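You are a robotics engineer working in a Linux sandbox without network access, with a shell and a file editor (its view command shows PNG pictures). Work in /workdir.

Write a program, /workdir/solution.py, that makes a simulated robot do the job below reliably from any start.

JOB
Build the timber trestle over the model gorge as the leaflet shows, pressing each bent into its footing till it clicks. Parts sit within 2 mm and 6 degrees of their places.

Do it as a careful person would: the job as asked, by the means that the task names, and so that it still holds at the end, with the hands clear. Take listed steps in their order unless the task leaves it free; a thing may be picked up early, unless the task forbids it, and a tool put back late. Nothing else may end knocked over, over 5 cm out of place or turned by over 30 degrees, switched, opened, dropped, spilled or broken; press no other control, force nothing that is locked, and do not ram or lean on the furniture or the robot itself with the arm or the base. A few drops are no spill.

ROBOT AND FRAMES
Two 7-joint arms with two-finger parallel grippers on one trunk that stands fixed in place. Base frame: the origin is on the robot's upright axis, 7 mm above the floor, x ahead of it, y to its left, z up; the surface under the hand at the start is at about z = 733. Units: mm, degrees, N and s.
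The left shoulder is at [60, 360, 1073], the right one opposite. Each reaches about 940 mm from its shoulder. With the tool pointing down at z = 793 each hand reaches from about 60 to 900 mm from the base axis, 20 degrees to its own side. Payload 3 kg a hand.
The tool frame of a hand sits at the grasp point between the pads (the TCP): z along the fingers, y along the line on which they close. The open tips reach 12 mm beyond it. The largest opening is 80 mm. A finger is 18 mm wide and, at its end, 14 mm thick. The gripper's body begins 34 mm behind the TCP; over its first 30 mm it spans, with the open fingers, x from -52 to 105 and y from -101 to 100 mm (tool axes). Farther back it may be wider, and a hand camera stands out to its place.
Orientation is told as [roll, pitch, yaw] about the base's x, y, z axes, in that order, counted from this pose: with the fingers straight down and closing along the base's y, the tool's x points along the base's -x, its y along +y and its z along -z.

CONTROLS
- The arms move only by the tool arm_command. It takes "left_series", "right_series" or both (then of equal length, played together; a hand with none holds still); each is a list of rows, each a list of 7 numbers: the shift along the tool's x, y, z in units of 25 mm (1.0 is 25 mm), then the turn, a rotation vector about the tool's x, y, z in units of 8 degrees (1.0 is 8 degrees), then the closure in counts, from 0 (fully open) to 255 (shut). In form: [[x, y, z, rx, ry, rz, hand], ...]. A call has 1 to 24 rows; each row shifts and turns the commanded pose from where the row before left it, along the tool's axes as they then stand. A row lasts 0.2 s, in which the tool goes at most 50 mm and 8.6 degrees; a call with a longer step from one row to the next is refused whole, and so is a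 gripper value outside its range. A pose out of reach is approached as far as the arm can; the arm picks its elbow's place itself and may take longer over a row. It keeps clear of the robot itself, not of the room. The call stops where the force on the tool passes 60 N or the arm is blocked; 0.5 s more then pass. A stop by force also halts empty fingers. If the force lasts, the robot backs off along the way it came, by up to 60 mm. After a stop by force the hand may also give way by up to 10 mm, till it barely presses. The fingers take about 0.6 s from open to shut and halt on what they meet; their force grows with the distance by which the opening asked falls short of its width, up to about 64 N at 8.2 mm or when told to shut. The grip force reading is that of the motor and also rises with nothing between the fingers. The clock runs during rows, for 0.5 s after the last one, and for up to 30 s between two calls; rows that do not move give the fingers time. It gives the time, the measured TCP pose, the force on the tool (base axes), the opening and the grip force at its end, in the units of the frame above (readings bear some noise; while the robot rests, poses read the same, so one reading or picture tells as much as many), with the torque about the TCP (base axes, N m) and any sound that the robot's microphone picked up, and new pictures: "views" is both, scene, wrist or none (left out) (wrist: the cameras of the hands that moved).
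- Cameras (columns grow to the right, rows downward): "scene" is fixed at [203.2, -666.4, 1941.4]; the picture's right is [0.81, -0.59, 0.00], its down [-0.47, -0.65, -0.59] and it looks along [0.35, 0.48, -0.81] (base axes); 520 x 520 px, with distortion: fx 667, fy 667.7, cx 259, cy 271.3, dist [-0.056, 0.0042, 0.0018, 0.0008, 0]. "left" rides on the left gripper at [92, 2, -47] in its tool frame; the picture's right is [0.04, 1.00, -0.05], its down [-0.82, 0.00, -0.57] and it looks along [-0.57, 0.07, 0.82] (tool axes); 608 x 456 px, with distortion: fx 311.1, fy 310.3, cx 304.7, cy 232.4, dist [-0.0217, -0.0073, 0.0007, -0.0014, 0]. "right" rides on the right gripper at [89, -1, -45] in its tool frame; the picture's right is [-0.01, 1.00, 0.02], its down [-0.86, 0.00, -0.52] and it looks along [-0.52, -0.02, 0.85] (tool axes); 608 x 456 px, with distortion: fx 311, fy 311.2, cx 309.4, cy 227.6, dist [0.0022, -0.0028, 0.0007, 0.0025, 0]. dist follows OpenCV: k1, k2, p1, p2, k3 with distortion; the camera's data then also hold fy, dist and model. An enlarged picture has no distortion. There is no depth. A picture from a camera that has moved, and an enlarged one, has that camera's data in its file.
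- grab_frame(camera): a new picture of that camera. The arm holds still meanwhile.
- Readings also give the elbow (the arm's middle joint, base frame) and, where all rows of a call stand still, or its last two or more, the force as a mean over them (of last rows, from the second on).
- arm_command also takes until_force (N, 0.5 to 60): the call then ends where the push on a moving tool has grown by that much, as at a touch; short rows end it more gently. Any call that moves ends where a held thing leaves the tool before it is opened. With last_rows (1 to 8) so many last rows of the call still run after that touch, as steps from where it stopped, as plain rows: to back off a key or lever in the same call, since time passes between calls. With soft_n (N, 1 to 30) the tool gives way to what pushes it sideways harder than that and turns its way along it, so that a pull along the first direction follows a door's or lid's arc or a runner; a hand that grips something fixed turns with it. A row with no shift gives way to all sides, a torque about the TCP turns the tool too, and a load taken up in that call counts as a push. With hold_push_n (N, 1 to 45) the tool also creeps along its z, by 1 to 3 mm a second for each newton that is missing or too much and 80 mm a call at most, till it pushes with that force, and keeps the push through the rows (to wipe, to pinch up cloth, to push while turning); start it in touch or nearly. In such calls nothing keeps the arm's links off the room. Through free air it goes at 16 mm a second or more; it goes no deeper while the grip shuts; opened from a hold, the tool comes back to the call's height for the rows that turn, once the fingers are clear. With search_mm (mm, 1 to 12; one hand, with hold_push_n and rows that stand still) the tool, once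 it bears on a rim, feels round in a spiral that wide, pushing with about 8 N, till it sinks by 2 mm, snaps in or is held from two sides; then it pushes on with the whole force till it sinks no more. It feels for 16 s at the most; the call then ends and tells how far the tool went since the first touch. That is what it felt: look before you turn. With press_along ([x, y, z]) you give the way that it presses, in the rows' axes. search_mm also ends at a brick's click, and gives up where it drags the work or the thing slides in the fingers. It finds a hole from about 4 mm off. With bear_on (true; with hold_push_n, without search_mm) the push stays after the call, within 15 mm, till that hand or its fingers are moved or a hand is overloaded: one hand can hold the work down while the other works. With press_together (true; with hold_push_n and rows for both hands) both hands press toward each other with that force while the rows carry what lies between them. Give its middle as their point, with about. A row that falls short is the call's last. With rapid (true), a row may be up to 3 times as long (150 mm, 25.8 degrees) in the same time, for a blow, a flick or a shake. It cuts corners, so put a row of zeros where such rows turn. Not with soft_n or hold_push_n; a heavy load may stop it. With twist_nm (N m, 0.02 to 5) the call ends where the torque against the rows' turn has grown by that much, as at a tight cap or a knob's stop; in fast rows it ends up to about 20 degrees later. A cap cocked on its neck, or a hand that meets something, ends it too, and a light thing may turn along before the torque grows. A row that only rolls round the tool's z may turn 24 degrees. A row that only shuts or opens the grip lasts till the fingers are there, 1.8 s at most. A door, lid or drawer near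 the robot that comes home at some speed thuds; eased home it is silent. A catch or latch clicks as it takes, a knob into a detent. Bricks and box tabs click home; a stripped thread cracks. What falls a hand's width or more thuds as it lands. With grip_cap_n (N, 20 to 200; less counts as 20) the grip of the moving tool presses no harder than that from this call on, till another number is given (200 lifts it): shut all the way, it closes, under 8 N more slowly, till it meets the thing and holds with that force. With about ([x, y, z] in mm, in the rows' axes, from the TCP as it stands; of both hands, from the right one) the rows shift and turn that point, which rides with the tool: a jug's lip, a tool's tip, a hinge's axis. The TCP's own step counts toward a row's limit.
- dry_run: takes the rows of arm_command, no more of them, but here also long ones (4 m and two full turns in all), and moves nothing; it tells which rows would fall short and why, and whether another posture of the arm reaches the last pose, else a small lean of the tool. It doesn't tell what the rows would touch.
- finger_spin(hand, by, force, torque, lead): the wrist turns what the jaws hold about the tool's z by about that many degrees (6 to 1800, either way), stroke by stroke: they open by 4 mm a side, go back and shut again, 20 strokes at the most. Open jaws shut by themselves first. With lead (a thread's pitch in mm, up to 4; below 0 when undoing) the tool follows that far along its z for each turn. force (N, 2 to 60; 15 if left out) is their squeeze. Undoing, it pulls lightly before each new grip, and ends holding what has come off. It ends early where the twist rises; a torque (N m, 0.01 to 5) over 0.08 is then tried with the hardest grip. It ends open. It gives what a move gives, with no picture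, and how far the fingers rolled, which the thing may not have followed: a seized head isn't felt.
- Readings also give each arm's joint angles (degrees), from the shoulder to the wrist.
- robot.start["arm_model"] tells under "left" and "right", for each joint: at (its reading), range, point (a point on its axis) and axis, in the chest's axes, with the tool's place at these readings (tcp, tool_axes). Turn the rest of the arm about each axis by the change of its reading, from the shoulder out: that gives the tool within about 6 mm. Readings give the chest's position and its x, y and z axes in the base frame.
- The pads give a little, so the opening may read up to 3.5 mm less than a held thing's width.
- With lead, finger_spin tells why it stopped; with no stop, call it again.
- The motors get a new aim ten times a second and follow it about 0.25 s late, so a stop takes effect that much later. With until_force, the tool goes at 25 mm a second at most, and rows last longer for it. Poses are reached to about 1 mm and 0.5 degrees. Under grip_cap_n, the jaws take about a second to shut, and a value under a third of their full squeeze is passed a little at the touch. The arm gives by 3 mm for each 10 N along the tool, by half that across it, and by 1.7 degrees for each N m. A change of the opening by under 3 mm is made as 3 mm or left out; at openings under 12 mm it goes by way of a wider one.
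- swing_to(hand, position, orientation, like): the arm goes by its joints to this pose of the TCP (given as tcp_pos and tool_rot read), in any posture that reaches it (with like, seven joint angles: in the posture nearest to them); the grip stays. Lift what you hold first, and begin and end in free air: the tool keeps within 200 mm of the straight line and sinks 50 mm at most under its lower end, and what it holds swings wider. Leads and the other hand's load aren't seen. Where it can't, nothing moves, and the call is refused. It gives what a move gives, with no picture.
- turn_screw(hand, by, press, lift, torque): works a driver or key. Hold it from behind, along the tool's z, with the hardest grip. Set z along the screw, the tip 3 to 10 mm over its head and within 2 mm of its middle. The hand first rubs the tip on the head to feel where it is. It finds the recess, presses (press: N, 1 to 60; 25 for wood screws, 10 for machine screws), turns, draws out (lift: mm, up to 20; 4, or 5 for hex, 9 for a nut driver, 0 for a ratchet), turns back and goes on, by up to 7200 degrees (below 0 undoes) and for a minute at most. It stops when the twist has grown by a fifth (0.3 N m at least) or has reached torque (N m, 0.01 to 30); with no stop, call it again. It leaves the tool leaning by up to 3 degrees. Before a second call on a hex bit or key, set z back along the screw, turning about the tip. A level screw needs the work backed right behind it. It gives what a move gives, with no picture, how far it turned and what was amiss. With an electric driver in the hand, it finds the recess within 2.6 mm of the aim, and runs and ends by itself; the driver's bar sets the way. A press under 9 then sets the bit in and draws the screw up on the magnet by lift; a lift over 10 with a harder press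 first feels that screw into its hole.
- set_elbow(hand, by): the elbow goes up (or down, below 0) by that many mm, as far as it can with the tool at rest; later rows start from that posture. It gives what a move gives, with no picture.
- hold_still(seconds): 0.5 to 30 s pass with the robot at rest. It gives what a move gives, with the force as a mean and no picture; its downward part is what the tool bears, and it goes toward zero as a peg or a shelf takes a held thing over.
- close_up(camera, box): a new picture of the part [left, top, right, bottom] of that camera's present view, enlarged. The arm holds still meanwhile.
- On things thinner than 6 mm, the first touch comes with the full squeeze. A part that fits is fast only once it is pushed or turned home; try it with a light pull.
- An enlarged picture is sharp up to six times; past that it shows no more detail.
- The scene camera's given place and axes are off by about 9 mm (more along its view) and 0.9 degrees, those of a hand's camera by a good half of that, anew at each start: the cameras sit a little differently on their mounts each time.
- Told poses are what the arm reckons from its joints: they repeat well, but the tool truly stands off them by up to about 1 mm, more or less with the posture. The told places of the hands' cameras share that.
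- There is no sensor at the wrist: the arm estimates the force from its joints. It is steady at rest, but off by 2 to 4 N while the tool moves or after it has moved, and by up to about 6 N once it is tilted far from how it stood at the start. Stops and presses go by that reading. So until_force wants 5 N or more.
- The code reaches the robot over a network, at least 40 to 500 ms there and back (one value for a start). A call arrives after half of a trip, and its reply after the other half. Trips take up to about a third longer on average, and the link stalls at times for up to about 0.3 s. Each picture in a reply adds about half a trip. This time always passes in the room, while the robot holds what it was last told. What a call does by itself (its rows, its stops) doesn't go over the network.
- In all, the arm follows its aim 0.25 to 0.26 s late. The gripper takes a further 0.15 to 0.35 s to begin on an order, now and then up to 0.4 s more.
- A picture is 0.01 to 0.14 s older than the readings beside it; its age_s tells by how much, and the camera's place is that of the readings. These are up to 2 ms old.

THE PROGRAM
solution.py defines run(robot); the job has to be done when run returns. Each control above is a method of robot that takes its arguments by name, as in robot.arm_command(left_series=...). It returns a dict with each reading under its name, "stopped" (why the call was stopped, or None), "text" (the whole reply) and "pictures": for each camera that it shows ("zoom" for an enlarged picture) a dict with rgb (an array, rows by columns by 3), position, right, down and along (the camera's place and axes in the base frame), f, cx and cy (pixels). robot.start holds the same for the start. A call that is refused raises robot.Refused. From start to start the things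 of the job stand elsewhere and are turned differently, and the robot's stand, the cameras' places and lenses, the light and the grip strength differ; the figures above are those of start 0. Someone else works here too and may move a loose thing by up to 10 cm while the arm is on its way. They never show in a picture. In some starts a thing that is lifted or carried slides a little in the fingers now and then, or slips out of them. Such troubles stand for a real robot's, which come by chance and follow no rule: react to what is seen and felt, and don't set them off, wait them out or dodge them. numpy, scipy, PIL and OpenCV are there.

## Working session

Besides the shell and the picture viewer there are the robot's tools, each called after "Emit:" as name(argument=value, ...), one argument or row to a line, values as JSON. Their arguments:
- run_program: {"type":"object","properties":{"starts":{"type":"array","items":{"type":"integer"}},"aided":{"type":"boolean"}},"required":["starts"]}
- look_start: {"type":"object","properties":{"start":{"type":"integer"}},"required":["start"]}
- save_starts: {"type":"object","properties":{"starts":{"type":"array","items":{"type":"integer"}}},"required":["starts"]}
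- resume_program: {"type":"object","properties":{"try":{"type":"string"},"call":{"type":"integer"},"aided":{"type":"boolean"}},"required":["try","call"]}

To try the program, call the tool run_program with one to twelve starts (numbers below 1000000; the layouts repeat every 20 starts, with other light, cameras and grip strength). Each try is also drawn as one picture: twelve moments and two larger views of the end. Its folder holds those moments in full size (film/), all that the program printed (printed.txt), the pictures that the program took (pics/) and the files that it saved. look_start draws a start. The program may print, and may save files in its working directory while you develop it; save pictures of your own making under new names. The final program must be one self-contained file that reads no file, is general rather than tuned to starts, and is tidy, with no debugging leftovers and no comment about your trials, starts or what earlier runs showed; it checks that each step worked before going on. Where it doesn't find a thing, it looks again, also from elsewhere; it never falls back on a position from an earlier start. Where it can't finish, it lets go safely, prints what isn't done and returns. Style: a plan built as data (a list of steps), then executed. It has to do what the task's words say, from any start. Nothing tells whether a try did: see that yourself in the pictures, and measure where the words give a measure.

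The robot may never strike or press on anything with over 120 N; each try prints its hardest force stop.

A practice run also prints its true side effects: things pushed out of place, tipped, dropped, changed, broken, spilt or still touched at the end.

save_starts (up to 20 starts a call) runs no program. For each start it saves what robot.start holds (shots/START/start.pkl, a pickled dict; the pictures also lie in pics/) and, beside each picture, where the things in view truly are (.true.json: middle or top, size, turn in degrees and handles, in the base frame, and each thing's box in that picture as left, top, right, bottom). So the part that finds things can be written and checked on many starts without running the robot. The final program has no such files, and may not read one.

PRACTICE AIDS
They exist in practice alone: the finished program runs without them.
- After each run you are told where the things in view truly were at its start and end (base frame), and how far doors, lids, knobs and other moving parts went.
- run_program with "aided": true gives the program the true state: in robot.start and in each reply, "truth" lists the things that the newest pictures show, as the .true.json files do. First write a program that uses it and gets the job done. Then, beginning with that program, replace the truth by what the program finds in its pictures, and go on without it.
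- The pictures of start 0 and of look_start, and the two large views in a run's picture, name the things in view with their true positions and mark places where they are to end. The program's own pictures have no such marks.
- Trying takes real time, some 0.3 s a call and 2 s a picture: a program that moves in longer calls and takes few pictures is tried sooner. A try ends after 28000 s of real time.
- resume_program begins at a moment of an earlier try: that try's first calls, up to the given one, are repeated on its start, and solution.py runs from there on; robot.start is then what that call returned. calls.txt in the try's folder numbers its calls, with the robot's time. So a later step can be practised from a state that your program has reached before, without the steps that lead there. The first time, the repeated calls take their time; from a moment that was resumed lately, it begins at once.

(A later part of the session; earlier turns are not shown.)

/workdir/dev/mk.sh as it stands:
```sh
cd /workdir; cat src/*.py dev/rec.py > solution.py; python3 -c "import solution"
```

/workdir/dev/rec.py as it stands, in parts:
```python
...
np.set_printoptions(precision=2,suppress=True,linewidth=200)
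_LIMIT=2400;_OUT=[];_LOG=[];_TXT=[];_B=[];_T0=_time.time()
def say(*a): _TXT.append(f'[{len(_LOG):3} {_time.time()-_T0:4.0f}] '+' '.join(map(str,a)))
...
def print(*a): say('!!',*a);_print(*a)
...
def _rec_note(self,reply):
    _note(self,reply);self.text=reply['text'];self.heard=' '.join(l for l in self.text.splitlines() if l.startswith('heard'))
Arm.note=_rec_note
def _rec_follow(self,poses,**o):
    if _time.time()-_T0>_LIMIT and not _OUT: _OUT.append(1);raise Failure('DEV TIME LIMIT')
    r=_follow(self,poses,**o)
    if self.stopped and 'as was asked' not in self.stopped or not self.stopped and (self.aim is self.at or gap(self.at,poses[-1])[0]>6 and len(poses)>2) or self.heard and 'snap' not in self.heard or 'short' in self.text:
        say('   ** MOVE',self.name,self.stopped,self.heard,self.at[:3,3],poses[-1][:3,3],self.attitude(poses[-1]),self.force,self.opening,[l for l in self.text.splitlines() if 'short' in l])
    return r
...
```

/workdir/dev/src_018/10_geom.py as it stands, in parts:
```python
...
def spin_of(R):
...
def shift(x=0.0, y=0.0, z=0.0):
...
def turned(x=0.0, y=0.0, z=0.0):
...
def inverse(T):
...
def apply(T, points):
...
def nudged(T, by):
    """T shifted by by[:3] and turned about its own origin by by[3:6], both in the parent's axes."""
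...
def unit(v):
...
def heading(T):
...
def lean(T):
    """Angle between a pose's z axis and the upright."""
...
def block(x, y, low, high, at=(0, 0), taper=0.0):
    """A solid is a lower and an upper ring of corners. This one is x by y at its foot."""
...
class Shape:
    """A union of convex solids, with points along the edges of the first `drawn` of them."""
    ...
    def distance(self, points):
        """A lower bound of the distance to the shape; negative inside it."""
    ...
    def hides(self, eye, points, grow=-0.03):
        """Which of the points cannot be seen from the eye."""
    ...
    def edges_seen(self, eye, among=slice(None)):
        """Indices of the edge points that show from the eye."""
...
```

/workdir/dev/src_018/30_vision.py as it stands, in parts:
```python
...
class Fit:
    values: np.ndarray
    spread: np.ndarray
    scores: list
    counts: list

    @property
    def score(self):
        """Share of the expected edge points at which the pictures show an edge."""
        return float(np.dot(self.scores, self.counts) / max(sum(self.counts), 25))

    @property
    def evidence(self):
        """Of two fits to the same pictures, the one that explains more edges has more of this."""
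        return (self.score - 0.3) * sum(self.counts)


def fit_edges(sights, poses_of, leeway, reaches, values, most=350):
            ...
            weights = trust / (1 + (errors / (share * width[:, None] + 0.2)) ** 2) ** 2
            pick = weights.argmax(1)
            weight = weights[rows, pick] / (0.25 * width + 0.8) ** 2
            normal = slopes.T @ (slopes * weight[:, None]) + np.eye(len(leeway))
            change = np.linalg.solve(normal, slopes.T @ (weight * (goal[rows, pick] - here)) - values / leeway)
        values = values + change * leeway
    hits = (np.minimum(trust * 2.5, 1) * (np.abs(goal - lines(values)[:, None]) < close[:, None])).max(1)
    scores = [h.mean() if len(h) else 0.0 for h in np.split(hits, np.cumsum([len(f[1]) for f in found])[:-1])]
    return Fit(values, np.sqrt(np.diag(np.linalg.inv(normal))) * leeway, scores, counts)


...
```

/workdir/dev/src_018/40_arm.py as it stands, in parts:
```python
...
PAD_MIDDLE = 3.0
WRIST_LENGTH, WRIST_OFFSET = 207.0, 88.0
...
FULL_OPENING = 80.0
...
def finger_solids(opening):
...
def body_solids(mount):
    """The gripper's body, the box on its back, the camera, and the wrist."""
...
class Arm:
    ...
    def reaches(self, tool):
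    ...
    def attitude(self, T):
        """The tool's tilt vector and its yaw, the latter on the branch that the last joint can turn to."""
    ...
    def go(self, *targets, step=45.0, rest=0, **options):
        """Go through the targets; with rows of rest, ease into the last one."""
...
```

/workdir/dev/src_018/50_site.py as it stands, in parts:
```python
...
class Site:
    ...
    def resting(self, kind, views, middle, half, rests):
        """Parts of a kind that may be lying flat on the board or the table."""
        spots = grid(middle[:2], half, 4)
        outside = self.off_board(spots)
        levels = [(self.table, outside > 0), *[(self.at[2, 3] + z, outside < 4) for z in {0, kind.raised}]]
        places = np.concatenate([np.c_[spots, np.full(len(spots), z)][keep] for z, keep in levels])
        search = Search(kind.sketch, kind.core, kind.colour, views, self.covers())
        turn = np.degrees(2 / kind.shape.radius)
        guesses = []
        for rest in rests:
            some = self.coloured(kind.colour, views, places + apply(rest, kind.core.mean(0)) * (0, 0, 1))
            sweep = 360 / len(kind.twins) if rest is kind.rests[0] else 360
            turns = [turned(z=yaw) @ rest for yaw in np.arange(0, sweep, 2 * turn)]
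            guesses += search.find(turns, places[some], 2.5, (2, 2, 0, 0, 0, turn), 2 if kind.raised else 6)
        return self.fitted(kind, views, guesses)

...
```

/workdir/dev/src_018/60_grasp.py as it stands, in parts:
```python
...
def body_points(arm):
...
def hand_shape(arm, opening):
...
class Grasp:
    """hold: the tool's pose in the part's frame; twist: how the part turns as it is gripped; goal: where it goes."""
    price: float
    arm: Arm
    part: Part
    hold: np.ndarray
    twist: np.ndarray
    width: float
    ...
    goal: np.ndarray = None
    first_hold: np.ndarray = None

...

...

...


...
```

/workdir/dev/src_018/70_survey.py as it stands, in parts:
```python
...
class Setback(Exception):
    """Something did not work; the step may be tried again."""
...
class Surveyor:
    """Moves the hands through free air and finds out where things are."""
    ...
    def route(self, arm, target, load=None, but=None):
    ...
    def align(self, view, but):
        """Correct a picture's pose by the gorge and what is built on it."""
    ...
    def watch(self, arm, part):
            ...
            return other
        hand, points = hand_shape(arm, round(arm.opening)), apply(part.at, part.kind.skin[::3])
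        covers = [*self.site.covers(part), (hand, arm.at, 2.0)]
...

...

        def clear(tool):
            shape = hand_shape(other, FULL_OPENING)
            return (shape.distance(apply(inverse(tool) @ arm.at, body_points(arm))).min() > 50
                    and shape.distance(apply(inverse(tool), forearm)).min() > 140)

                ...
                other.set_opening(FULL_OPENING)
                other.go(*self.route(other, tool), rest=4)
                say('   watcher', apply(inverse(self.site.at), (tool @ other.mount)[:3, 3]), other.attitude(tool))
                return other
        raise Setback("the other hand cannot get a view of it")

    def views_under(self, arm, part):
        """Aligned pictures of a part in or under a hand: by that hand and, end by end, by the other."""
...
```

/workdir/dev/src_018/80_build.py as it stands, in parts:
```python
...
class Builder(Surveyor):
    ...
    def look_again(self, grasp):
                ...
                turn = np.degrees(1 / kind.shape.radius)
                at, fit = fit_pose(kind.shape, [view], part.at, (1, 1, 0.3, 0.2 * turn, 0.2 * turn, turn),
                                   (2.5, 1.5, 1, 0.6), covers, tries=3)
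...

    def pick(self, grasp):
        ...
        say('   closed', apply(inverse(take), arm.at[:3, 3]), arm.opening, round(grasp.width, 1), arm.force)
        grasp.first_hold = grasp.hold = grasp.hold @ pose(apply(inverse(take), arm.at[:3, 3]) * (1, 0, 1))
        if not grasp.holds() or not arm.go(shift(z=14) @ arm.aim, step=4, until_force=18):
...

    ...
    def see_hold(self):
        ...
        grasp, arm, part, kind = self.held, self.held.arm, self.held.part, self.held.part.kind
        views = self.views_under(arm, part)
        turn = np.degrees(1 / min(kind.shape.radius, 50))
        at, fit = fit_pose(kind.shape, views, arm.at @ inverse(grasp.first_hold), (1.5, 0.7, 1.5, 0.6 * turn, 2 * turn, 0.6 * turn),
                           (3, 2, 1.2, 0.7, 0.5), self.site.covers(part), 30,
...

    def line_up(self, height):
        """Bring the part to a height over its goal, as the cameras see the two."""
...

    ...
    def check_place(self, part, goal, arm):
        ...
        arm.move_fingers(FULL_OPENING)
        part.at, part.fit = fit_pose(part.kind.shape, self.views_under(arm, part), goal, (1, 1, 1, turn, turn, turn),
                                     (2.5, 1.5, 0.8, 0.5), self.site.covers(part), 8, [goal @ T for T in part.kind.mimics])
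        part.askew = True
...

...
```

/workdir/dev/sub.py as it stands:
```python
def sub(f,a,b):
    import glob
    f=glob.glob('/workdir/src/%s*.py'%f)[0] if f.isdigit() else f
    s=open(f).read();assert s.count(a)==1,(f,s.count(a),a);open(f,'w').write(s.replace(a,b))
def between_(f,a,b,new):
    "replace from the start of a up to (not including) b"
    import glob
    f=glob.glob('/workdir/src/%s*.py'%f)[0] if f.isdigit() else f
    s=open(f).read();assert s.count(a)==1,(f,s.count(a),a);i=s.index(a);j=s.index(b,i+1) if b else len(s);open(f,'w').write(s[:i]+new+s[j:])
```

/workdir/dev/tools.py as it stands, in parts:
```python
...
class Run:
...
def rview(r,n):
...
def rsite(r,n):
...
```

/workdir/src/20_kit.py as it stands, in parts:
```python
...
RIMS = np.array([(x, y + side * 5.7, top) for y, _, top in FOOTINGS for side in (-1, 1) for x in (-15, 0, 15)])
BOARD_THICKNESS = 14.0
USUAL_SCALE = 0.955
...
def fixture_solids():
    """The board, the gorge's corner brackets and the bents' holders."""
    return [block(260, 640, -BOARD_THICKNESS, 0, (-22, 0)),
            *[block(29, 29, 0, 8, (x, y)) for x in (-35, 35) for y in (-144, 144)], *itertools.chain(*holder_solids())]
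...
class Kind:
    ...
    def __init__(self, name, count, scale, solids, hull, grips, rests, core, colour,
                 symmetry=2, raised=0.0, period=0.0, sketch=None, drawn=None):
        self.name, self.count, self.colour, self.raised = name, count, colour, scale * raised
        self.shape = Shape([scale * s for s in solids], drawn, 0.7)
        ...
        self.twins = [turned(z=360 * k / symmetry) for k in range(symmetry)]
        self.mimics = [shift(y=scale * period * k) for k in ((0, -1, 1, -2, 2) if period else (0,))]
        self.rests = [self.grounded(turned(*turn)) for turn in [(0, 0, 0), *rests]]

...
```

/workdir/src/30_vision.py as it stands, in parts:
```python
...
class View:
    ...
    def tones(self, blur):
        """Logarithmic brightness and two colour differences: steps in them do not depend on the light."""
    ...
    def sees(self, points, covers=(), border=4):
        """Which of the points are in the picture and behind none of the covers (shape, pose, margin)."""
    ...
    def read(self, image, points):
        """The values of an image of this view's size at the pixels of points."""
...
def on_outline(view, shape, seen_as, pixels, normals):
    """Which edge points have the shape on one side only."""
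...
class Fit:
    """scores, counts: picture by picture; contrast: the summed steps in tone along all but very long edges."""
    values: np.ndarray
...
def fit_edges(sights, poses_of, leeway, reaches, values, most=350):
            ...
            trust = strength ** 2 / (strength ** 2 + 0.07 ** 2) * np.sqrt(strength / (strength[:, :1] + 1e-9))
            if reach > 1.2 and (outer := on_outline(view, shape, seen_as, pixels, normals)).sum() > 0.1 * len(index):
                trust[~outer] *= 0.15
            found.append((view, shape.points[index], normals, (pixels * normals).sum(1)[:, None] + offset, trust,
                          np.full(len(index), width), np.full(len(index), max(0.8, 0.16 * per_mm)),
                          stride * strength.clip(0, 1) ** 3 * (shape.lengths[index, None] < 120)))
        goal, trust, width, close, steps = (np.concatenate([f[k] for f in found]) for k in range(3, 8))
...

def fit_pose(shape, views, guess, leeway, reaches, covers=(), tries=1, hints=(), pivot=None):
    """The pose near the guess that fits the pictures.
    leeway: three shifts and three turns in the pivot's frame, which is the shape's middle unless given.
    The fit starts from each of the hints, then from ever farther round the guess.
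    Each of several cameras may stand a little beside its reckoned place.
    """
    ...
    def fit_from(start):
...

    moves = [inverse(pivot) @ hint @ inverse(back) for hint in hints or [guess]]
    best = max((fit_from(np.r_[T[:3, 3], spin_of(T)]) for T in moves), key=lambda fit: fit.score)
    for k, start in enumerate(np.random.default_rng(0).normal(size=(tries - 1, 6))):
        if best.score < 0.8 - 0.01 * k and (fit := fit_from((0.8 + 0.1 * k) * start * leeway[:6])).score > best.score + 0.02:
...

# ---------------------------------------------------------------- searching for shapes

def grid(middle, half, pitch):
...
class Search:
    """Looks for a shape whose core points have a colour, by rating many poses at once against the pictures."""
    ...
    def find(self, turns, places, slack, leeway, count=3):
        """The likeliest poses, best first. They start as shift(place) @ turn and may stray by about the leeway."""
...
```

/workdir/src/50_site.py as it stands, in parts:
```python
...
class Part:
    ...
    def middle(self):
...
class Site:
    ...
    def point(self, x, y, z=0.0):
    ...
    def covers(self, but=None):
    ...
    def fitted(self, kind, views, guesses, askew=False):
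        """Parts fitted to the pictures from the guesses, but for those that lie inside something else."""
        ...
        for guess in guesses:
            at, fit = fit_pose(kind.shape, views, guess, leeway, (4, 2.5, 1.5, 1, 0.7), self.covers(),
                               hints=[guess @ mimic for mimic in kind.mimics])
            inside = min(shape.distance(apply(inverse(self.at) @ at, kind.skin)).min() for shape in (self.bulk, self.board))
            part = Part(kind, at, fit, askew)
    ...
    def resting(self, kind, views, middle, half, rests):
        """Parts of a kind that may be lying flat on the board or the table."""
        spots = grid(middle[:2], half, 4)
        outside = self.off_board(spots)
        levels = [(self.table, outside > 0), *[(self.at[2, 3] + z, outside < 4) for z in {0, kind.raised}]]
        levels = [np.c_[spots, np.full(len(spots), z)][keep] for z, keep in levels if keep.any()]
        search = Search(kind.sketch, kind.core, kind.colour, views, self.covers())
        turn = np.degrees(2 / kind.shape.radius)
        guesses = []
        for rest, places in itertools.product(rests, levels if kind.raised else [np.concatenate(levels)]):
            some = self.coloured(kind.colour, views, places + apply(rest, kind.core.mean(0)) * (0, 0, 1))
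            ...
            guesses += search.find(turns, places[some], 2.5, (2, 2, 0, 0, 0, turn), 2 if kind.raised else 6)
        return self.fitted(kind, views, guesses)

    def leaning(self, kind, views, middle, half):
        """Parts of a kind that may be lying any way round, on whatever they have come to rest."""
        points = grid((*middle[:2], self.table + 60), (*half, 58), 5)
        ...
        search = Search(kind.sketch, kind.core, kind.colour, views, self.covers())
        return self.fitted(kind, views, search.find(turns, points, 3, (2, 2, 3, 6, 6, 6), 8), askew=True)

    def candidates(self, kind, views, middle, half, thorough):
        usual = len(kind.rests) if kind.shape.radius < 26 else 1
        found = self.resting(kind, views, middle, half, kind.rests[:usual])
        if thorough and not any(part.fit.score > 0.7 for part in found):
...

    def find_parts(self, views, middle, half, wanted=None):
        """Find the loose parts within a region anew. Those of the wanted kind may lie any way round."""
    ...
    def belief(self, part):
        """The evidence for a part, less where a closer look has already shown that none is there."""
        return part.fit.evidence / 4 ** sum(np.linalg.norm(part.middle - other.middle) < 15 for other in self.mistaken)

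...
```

```bash
cd /workdir && python3 - <<'EOF'
exec(open('dev/sub.py').read())
sub('30','''            if reach > 1.2 and (outer := on_outline(view, shape, seen_as, pixels, normals)).sum() > 0.1 * len(index):
''','''            outer = on_outline(view, shape, seen_as, pixels, normals)
            if reach > 1.2 and outer.sum() > 0.1 * len(index):
''')
sub('30','stride * strength.clip(0, 1) ** 3 * (shape.lengths[index, None] < 120)','stride * strength.clip(0, 1) ** 2 * (outer & (shape.lengths[index] < 120))[:, None]')
sub('30','the summed steps in tone along all but very long edges','the summed steps in tone along the outline, but for very long edges')
EOF
python3 /tmp/a.py | sed 's/:0\.[0-9]*:/:/g'
```

```text
0 140 0.0:14 -7.2:22 4.4:2 -9.6:18 10.5:2
0 143 0.0:21 -3.4:12 4.1:2 -7.9:14 10.1:1
0 146 0.0:33 -4.6:11 5.9:2 -8.8:13 8.7:2
0 149 0.0:40 -4.6:11 5.8:1 -10.2:9 7.4:0
0 152 0.0:40 -4.1:11 4.1:2 -5.5:4 2.9:2
0 179 0.0:50 -3.0:38 4.6:28 -5.8:21 3.0:30
2 162 0.0:21 -5.2:0 5.1:11 -10.9:0 10.6:17
2 165 0.0:25 -5.2:1 5.1:16 -10.9:0 9.7:16
2 168 0.0:23 -5.4:2 5.1:14 -11.0:0 9.8:16
2 171 0.0:18 -5.0:0 4.6:13 -0.0:18 5.1:2
2 234 0.0:68 -4.8:28 2.8:49 -7.1:30 6.0:27
5 133 0.0:0 -0.0:0 0.0:0 0.0:0 0.0:0
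5 136 0.0:0 0.0:0 -0.0:0 0.0:0 0.0:0
5 139 0.0:0 -0.0:0 -0.0:0 -0.0:0 -0.0:0
5 142 0.0:18 0.2:18 1.9:27 0.1:18 1.3:23
5 169 0.0:50 -3.0:32 4.6:38 -4.8:27 7.0:33
```

```bash
cd /workdir && cp dev/src_018/30_vision.py src/30_vision.py && python3 - <<'EOF'
exec(open('dev/sub.py').read())
sub('30','''    spread: np.ndarray
''','')
sub('30','Fit(values, np.sqrt(np.diag(np.linalg.inv(normal))) * leeway, scores, counts)','Fit(values, scores, counts)')
sub('30','''# ---------------------------------------------------------------- searching for shapes
''','''def ends_offset(kind, views, at, covers):
    """How far a dark part whose looks repeat lies along itself from a pose, by where the darkness ends."""
    half, pitch = kind.shape.high[1], kind.period / 12
    offsets = pitch * np.arange(-48, 49)
    contrast = -np.abs(offsets[12:-12]) / 100
    for view, side in itertools.product(views, (-1, 1)):
        z = 0 if side * apply(inverse(at), view.at[:3, 3])[1] > half else kind.sketch.high[2]
        points = apply(at, [(x, side * half + y, z) for y in offsets for x in (-4, 0, 4)])
        light = np.where(view.sees(points, covers), view.read(view.tones(0.7), points)[:, 0], np.nan).reshape(-1, 3).mean(1)
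        contrast += np.nan_to_num(np.correlate(light, side * np.sign(np.arange(-12, 13)) / 12)).clip(0)
    return offsets[12 + contrast.argmax()]


def fit_part(kind, views, guess, leeway, reaches, covers, tries=1, hints=(), pivot=None):
    at, fit = fit_pose(kind.shape, views, guess, leeway, reaches, covers, tries, hints, pivot)
    if kind.period:
        at = at @ shift(y=ends_offset(kind, views, at, covers))
        at, fit = fit_pose(kind.shape, views, at, leeway, reaches[1:], covers, pivot=pivot)
    return at, fit


# ---------------------------------------------------------------- searching for shapes
''')
sub('20','''        self.mimics = [shift(y=scale * period * k) for k in ((0, -1, 1, -2, 2) if period else (0,))]
''','''        self.rolls = [turned(z=angle) for angle in ((0, -15, 15, -30, 30, 45) if symmetry == 4 else (0,))]
''')
sub('20','self.name, self.count, self.colour, self.raised = name, count, colour, scale * raised','self.name, self.count, self.colour = name, count, colour\n        self.raised, self.period = scale * raised, scale * period')
sub('20','''BOARD_THICKNESS = 14.0''','''TRACK_STAND = ((-84, -90), (-84, 90))
BOARD_THICKNESS = 14.0''')
sub('20','''    """The board, the gorge's corner brackets and the bents' holders."""
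    return [block(260, 640, -BOARD_THICKNESS, 0, (-22, 0)),''','''    """The board, the track's stand, the gorge's corner brackets and the bents' holders."""
    return [block(260, 640, -BOARD_THICKNESS, 0, (-22, 0)), *[block(24, 12, 0, 8, at) for at in TRACK_STAND],''')
sub('50','''            at, fit = fit_pose(kind.shape, views, guess, leeway, (4, 2.5, 1.5, 1, 0.7), self.covers(),
                               hints=[guess @ mimic for mimic in kind.mimics])
''','''            at, fit = fit_part(kind, views, guess, leeway, (4, 2.5, 1.5, 1, 0.7), self.covers())
''')
between_('50','        levels = [(self.table, outside > 0)','        search = Search(kind.sketch, kind.core, kind.colour, views, self.covers())\n        turn','''        raised = kind.raised * np.all(np.abs(spots - self.point(*np.mean(TRACK_STAND, 0))[:2]) < (22, 70), 1)
        places = np.r_[np.c_[spots, np.full(len(spots), self.table)][outside > 0],
                       np.c_[spots, self.at[2, 3] + raised][outside < 4]]
''')
sub('50','for rest, places in itertools.product(rests, levels if kind.raised else [np.concatenate(levels)]):','for rest in rests:')
sub('80','''at, fit = fit_pose(kind.shape, [view], part.at, (1, 1, 0.3''','''at, fit = fit_part(kind, [view], part.at, (1, 1, 0.3''')
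sub('80','''at, fit = fit_pose(kind.shape, views, arm.at @ inverse''','''at, fit = fit_part(kind, views, arm.at @ inverse''')
sub('80','@ mimic for mimic in kind.mimics]','@ roll for roll in kind.rolls]')
sub('80','''fit_pose(part.kind.shape, self.views_under(arm, part), goal,''','''fit_part(part.kind, self.views_under(arm, part), goal,''')
sub('80',', 8, [goal @ T for T in part.kind.mimics])',', 8)')
EOF
cat > /tmp/a.py <<'EOF'
exec(open('/workdir/dev/tools.py').read())
for st in (0,2,5):
    r=Run(st);site=rsite(r,13);k=site.kinds['track']
    get=lambda n:[(T,s) for rad,T,s in r.log[n-1]['fits'] if abs(rad-k.shape.radius)<1e-6]
    for n,e in enumerate(r.log,1):
        F=get(n)
        if n>100 and len(F)>=5 and e['opening']<70 or (n>100 and len(F)>=5 and e['at'][2,3]<940):
            V=[rview(r,m) for m in (n-2,n-1,n)];out=[]
            hand=Shape(finger_solids(e['opening'])+body_solids(inverse(e['at'])@e['told']),drawn=0)
            for v in V[:2]: v.covers.append((hand,e['at'],1.5))
            at=V[2].at@F[0][0]
            for v,m in zip(V,(n-2,n-1,n)): v.at=at@inverse(get(m)[0][0])
            print(st,n,np.round([ends_offset(k,V,at@shift(y=d),())+d for d in (-13,-6,-3,0,4,7,12)],1))
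for st,ns in ((7,range(13,19)),(2,(19,20,21)),(2,(25,26,27))):
    r=Run(st);site=rsite(r,13);V=[rview(r,n) for n in ns];k=site.kinds['track']
    print([t['centre'] for t in r.truth if 'track' in t['name']][:1])
    P=site.resting(k,V,site.point(-80,0),(100,100),k.rests[:1])
    for p in P: print(p.middle,round(lean(p.at),2),round(p.fit.score,2),np.round(p.fit.scores,2),p.fit.counts,round(p.fit.evidence))
EOF
python3 /tmp/a.py
```

```text
0 140 [-0.3 -0.4 -0.5 -0.5 -0.  -0.1 -0.1]
0 143 [ 0.7  0.6  0.5  0.5 -0.  -0.1  0.4]
0 146 [-0.3 -0.4 -0.5 -0.5 -0.6 -0.6 -0.7]
0 149 [-0.3 -0.4 -0.5 -0.5 -0.6 -0.6 -0.7]
0 152 [-0.3 -0.4 -0.5 -0.5 -0.6 -0.6 -0.7]
0 179 [1.7 1.6 1.6 1.5 1.5 1.4 1.4]
2 162 [0.4 0.4 0.2 0.5 0.8 0.6 0.2]
2 165 [0.9 0.9 0.7 1.1 0.8 1.1 0.8]
2 168 [1.4 1.5 1.3 1.6 1.3 1.7 0.8]
2 171 [0.9 0.9 1.3 1.1 1.3 1.1 1.3]
2 234 [-1.2 -1.2 -1.4 -1.6 -1.3 -1.6 -1.4]
5 133 [-13.  -6.  -3.   0.   4.   7.  12.]
5 136 [-13.  -6.  -3.   0.   4.   7.  12.]
5 139 [-13.   -6.   -3.   19.1  18.8  19.2  18.9]
5 142 [0.8 0.9 0.7 0.5 0.8 0.6 0.9]
5 169 [-0.8 -0.7 -0.9 -0.5 -0.8 -0.4 -0.7]
[[658.0, 27.0, 766.0]]
[658.15  25.89 765.48] 0.01 0.82 [0.77 0.93 0.76 0.72 0.8  0.91] [705, 930, 931, 741, 930, 930] 2701
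[658.13  26.11 765.43] 0.02 0.84 [0.78 0.96 0.76 0.74 0.8  0.94] [706, 930, 931, 741, 930, 930] 2768
[[581.0, -6.0, 769.0]]
[580.84  -7.51 766.6 ] 0.02 0.72 [0.79 0.71 0.67] [885, 863, 889] 1112
[580.77  -8.47 766.53] 0.01 0.72 [0.71 0.79 0.66] [885, 870, 889] 1106
[[581.0, -6.0, 769.0]]
[581.39  -6.61 766.75] 0.04 0.7 [0.41 0.94 0.75] [796, 813, 930] 1023
[581.4   -6.61 766.79] 0.05 0.7 [0.43 0.93 0.73] [796, 813, 930] 1007
```

```bash
cd /workdir && python3 - <<'EOF'
exec(open('dev/sub.py').read())
between_('30','    half, pitch = kind.shape.high[1]','def fit_part','''    half, offsets = kind.shape.high[1], kind.period / 12 * np.arange(-60, 61)
    step = np.pad(np.sign(np.arange(-12, 13)) / 12, 12)
    contrast = -np.abs(offsets[24:-24]) / 100
    for view, side in itertools.product(views, (-1, 1)):
        z = 0 if side * apply(inverse(at), view.at[:3, 3])[1] > half else kind.sketch.high[2]
        points = apply(at, [(x, side * half + y, z) for y in offsets for x in (-4, 0, 4)])
        light = np.where(view.sees(points, covers), view.read(view.tones(0.7), points)[:, 0], np.nan)
        contrast += np.nan_to_num(np.correlate(light.reshape(-1, 3).mean(1), side * step)).clip(0)
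    return offsets[24 + contrast.argmax()]


''')
between_('70','        hand, points = hand_shape(arm, round(arm.opening)), apply','        def clear(tool):','''        shape, covers = part.kind.shape, [*self.site.covers(part), (hand_shape(arm, round(arm.opening)), arm.at, 2.0)]
        telling = np.flatnonzero(shape.lengths < 120)[::3]
        own = unit((arm.at @ arm.mount)[:3, 3] - middle)
        forearm = np.linspace(apply(arm.at, (0, 0, -WRIST_LENGTH)), arm.shoulder, 12)

        def outlook(eye):
            points = apply(part.at, shape.points[shape.edges_seen(apply(inverse(part.at), eye), telling)])
            hidden = np.any([cover.hides(apply(inverse(at), eye), apply(inverse(at), points), grow) for cover, at, grow in covers], 0)
            return np.sum(~hidden) * (min(np.linalg.norm(np.cross(unit(eye - middle), own)), 0.7) - (eye - middle)[0] / 2000)

''')
sub('70','''            shape = hand_shape(other, FULL_OPENING)
            return (shape.distance(apply(inverse(tool) @ arm.at, body_points(arm))).min() > 50
                    and shape.distance(apply(inverse(tool), forearm)).min() > 140)''','''            hand = hand_shape(other, FULL_OPENING)
            return (hand.distance(apply(inverse(tool) @ arm.at, body_points(arm))).min() > 50
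                    and hand.distance(apply(inverse(tool), forearm)).min() > 140)''')
sub('70','''                other.go(*self.route(other, tool), rest=4)
                say('   watcher', apply(inverse(self.site.at), (tool @ other.mount)[:3, 3]), other.attitude(tool))
                return other
''','''                say('   watcher', apply(inverse(self.site.at), (tool @ other.mount)[:3, 3]), other.attitude(tool))
                if other.go(*self.route(other, tool), rest=4):
                    return other
''')
sub('dev/rec.py',"self.text=reply['text'];","self.text=reply['text'];self.joints=[reply[n+'_joint angles'] for n in ('left','right')],[reply[n+'_elbow'] for n in ('left','right')];")
sub('dev/rec.py',"self.force,self.opening,[l","self.force,self.opening,self.joints if self.stopped else '',[l")
sub('dev/rec.py',"(self.aim is self.at or gap","(gap")
EOF
python3 /tmp/a.py | head -16 | tail -6
cat > /tmp/b.py <<'EOF'
exec(open('/workdir/dev/tools.py').read())
r=Run(2);site=rsite(r,177);k=site.kinds['platform'];part=[p for p in site.parts if p.kind is k and p.middle[2]>800][0]
hold=inverse(part.at)@r.log[176]['at']
I=[]
for n in (177,179,181,183,203):
    V=[rview(r,m) for m in (n-1,n)];e=r.log[n-1]
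    V[0].covers.append((Shape(finger_solids(e['opening'])+body_solids(inverse(e['at'])@e['told']),drawn=0),e['at'],1.5))
    S=Surveyor.__new__(Surveyor);S.site=site;say=lambda *a:0
    for v in V: S.align(v,part)
    turn = np.degrees(1 / min(k.shape.radius, 50));g=e['at']@inverse(hold)
    print(n)
    for roll in k.rolls:
        at,fit=fit_part(k,V,g,(1.5,.7,1.5,.6*turn,2*turn,.6*turn),(3,2,1.2,.7,.5),site.covers(part),1,[g@roll],e['at']@shift(z=3))
        print('  ',fit.values[:6],round(fit.score,2),fit.counts,round(heading(at)-90)%90,round(lean(at)))
EOF
python3 /tmp/b.py
```

```text
2 234 [-1.2 -1.2 -1.4 -1.6 -1.3 -1.6 -1.4]
5 133 [-13.  -6.  -3.   0.   4.   7.  12.]
5 136 [-13.  -6.  -3.   0.   4.   7.  12.]
5 139 [-13.  -6.  -3.   0.   4.   7.  12.]
5 142 [0.8 0.9 0.7 0.5 0.8 0.6 0.9]
5 169 [-0.8 -0.7 -0.9 -0.5 -0.8 -0.4 -0.7]
177
   [ 0.24 -0.77  0.27 -1.17 -0.35  1.08] 0.27 [47, 65] 87 1
   [ 0.95 -0.02  0.44 -0.32 10.17 -0.05] 0.24 [62, 74] 88 10
   [ 0.16 -0.79  0.31 -1.05 -0.41  1.01] 0.28 [47, 65] 87 1
   [-1.01  0.37  0.59 -1.91 -8.21  0.11] 0.22 [40, 66] 87 8
   [ 0.4  -0.41 -1.6   1.02  7.24 -0.06] 0.1 [43, 45] 88 8
   [ 0.51 -0.47 -1.7   1.29  6.37 -0.55] 0.12 [42, 45] 88 7
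179
   [ 0.37 -0.43 -0.44 -0.69  7.4  -0.59] 0.38 [81, 64] 88 29
   [ 0.19  0.14 -0.41 -2.23  7.74  0.2 ] 0.4 [88, 64] 87 30
   [ 0.32 -0.51 -0.41 -0.74  7.47 -0.38] 0.4 [81, 64] 88 29
   [-0.87  0.32 -0.25 -2.48  7.07 -0.93] 0.37 [93, 63] 89 29
   [-0.19 -0.72 -0.28 -0.58  7.04 -0.93] 0.38 [81, 64] 88 29
   [ 0.5  -0.66 -0.49  0.15  7.55 -0.38] 0.41 [78, 63] 88 29
181
   [-0.41 -0.28  0.24 -0.64 -6.    0.26] 0.36 [29, 63] 87 13
   [-0.47 -0.33  0.32 -0.61 -6.11  0.29] 0.35 [28, 63] 87 13
   [-0.28 -0.23  0.1  -0.66 -5.67  0.26] 0.34 [30, 63] 87 12
   [-0.5  -0.33  0.31 -0.5  -6.09  0.32] 0.33 [29, 62] 87 13
   [-0.41 -0.64  0.57 -0.67 -2.3   0.51] 0.4 [29, 65] 87 9
   [ 0.32 -1.08  0.44  0.76  5.53  0.4 ] 0.27 [48, 74] 86 2
183
   [ 0.43 -0.87 -0.37 -0.13 -0.39  0.66] 0.36 [61, 65] 87 12
   [-0.22 -0.67 -0.05 -1.08 -0.57  1.08] 0.35 [60, 63] 86 12
   [ 0.53 -0.87 -0.42 -0.16 -0.37  0.61] 0.36 [60, 65] 87 12
   [ 0.44 -0.87 -0.38 -0.14 -0.43  0.64] 0.36 [62, 65] 87 12
   [ 0.3  -0.9  -0.29  0.02  0.11  0.81] 0.35 [61, 67] 86 13
   [ 0.47 -0.87 -0.38 -0.12 -0.02  0.56] 0.37 [62, 65] 87 12
203
   [-0.18  0.8   0.52 -1.21 -5.2  -0.22] 0.24 [104, 70] 87 20
   [-0.15  0.78  0.49 -1.23 -4.98 -0.22] 0.22 [106, 70] 87 20
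   [ 0.84 -0.37  0.1   0.65 -2.67  0.  ] 0.24 [104, 66] 87 23
   [-0.16  0.77  0.48 -1.16 -4.92 -0.18] 0.24 [102, 69] 87 20
   [ 0.83 -0.38  0.11  0.71 -2.53 -0.05] 0.25 [103, 66] 87 23
   [ 0.94 -0.38  0.08  0.92 -2.37 -0.09] 0.26 [105, 68] 87 23
```

```bash
cd /workdir && sed -i 's/fit_part(k,V,g,(1.5,.7,1.5,.6\*turn,2\*turn,.6\*turn)/fit_part(k,V,g@roll,(1.5,.7,1.5,.6*turn,2*turn,1.2*turn)/' /tmp/b.py && python3 /tmp/b.py | sed 's/  */ /g'
```

```text
177
 [ 0.35 -0.42 0.29 0.25 0.13 -0.64] 0.25 [53, 67] 88 1
 [ 0.46 0.05 0.47 -0.8 4.57 1.37] 0.21 [48, 83] 71 5
 [ 0.31 0.05 1.29 1.79 -2.93 -4.8 ] 0.22 [59, 85] 18 3
 [ 0.05 0.49 0.49 -1.2 -1.79 1.31] 0.23 [41, 78] 56 2
 [-0.01 -1.26 0.37 0.44 -0.2 -1.84] 0.77 [55, 80] 30 1
 [-0.08 -0.33 0.41 0.01 -0.05 12.23] 0.74 [57, 81] 30 0
179
 [-0.34 -0.38 -0.35 -0.67 6.55 -3.64] 0.41 [82, 65] 2 28
 [-0.5 0.09 -0.03 -1.4 0.29 4.13] 0.3 [60, 73] 67 22
 [ -1.12 -1.91 0.01 1.08 0.3 -13.63] 0.69 [87, 75] 28 22
 [-0.22 0.22 -0.22 -2.23 0.97 3.72] 0.31 [48, 74] 51 23
 [-1.01 -1.09 0.05 0.1 0.32 -1.77] 0.81 [87, 74] 31 22
 [-1.04 -0.12 0.06 -0.12 0.45 12.63] 0.79 [88, 74] 32 22
181
 [-0.46 -0.35 0.45 -0.84 -5.11 2.95] 0.27 [28, 63] 84 12
 [-0.38 -0.41 0.66 -0.92 0.62 1.13] 0.25 [32, 78] 71 6
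 [-0.04 0.04 0.59 -0.56 3.55 -1.45] 0.22 [48, 82] 13 3
 [-0.12 -0.32 0.85 -0.16 8.41 0.18] 0.33 [49, 87] 57 2
 [-0.05 -1.07 0.49 0.13 0.07 -2.43] 0.81 [45, 80] 30 7
 [-0.09 -0.12 0.5 -0.36 0.2 11.78] 0.8 [45, 81] 30 7
183
 [ 0.49 -0.85 -0.41 0.06 -0.54 1.41] 0.36 [61, 66] 86 12
 [ 0.21 -0.1 -0.29 -2.55 -0.56 5.91] 0.28 [55, 72] 66 12
 [ 0.46 -1.23 -0.36 3.86 -1.66 -12.63] 0.61 [65, 78] 25 11
 [ 0.12 0.15 0.03 -1.58 1.39 3.79] 0.28 [71, 77] 53 14
 [-0.17 -1.09 -0.09 0.24 -0.12 -2.29] 0.79 [64, 76] 30 12
 [-0.29 -0.13 -0.02 -0.21 0.03 12.02] 0.8 [64, 76] 31 12
203
 [-0.63 0.5 0.81 -1.65 -4.51 1.95] 0.19 [104, 68] 85 21
 [-0.07 -1.07 0.6 -0.39 -3.77 1.68] 0.3 [100, 80] 69 21
 [ 0.59 0.73 0.06 -1.54 -4.04 -0.8 ] 0.19 [103, 76] 14 21
 [-1.15 0.4 1.48 -0.02 -7.4 2.56] 0.34 [105, 71] 53 18
 [ 0.45 0.26 0.36 0.92 4.08 -3.3 ] 0.37 [107, 84] 34 29
 [-4.48 1. 1.93 0.03 -3.5 -3.24] 0.62 [114, 70] 47 22
```

```bash
cd /workdir && python3 - <<'EOF'
exec(open('dev/sub.py').read())
sub('30','def fit_pose(shape, views, guess, leeway, reaches, covers=(), tries=1, hints=(), pivot=None):','def fit_pose(shape, views, guess, leeway, reaches, covers=(), tries=1, pivot=None):')
sub('30','    The fit starts from each of the hints, then from ever farther round the guess.\n','    Further tries start from ever farther round the guess.\n')
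sub('30','''    moves = [inverse(pivot) @ hint @ inverse(back) for hint in hints or [guess]]
    best = max((fit_from(np.r_[T[:3, 3], spin_of(T)]) for T in moves), key=lambda fit: fit.score)
''','''    best = fit_from(np.zeros(6))
''')
sub('30','covers, tries=1, hints=(), pivot=None):\n    at, fit = fit_pose(kind.shape, views, guess, leeway, reaches, covers, tries, hints, pivot)','covers, tries=1, pivot=None):\n    at, fit = fit_pose(kind.shape, views, guess, leeway, reaches, covers, tries, pivot)')
between_('80','        views = self.views_under(arm, part)\n        turn','    def line_up','''        views, covers = self.views_under(arm, part), self.site.covers(part)
        turn = np.degrees(1 / min(kind.shape.radius, 50))

        def fit_held(hold):
            return fit_part(kind, views, arm.at @ inverse(hold), (1.5, 0.7, 1.5, 0.6 * turn, 2 * turn, 0.8 * turn),
                            (3, 2, 1.2, 0.7, 0.5), covers, pivot=arm.at @ shift(z=PAD_MIDDLE))

        at, fit = fit_held(grasp.usual_hold)
        slides = np.random.default_rng(0).normal(size=(50, 6)) * (1, 0, 0.6, 0, turn, 0) * np.c_[np.linspace(1.5, 7, 50)]
        holds = [*(roll @ grasp.hold for roll in kind.rolls), *(grasp.hold @ nudged(np.eye(4), slide) for slide in slides)]
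        for k, hold in enumerate(holds):
            if fit.score < 0.72 - 0.004 * k:
                other_at, other = fit_held(hold)
                if other.score > max(fit.score + 0.05, 0.48) and other.evidence > fit.evidence:
                    at, fit, grasp.usual_hold = other_at, other, inverse(other_at) @ arm.at
                    say('     slid', k, round(fit.score, 2))
        say('   in hand', (D := inverse(arm.at) @ at @ grasp.hold)[:3, 3], spin_of(D), np.round(fit.scores, 2), fit.counts, 'off', at[:3, 3] - grasp.goal[:3, 3], spin_of(at @ inverse(grasp.goal)))
        if fit.score < 0.42:
            raise Setback("it cannot be made out in the fingers")
        part.at, grasp.hold = at, inverse(at) @ arm.at

''')
sub('80','grasp.first_hold = grasp.hold =','grasp.usual_hold = grasp.hold =')
sub('60','first_hold','usual_hold')
sub('50','''        return self.fitted(kind, views, guesses)

    def leaning''','''        return guesses

    def leaning''')
sub('50','"""Parts of a kind that may be lying flat on','"""Poses in which a part of a kind may be lying flat on')
sub('50','"""Parts of a kind that may be lying any way round, on whatever they have come to rest."""','"""Poses in which a part of a kind may be lying any way round, on whatever it has come to rest."""')
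sub('50','return self.fitted(kind, views, search.find(turns, points, 3, (2, 2, 3, 6, 6, 6), 8), askew=True)','return search.find(turns, points, 3, (2, 2, 3, 6, 6, 6), 8)')
between_('50','        found = self.resting(kind, views, middle, half, kind.rests[:usual])','    def find_parts','''        flat = self.resting(kind, views, middle, half, kind.rests[:usual])
        found = self.fitted(kind, views, flat)

        def unclear():
            return thorough and not any(part.fit.score > 0.7 for part in found)

        if unclear():
            fallen = self.resting(kind, views, middle, half, kind.rests[usual:])
            found += self.fitted(kind, views, fallen)
            if unclear():
                found += self.fitted(kind, views, flat + fallen + self.leaning(kind, views, middle, half), askew=True)
        return found

''')
sub('50','(4, 2.5, 1.5, 1, 0.7), self.covers())','(4, 2.5, 1.5, 1, 0.7), self.covers(), 4 if askew else 1)')
sub('50','''        return part.fit.evidence / 4 ** sum(np.linalg.norm(part.middle - other.middle) < 15 for other in self.mistaken)''','''        mistakes = sum(np.linalg.norm(part.middle - other.middle) < 15 for other in self.mistaken)
        return part.fit.evidence * (0.85 if part.askew else 1) / 4 ** mistakes''')
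sub('50','"""The evidence for a part, less where','"""The evidence for a part; less if it is askew, or where')
sub('dev/rec.py','_LIMIT=2400','_LIMIT=3600')
EOF
sh dev/mk.sh && python3 -c "import solution"
```

```text
(no output)
```

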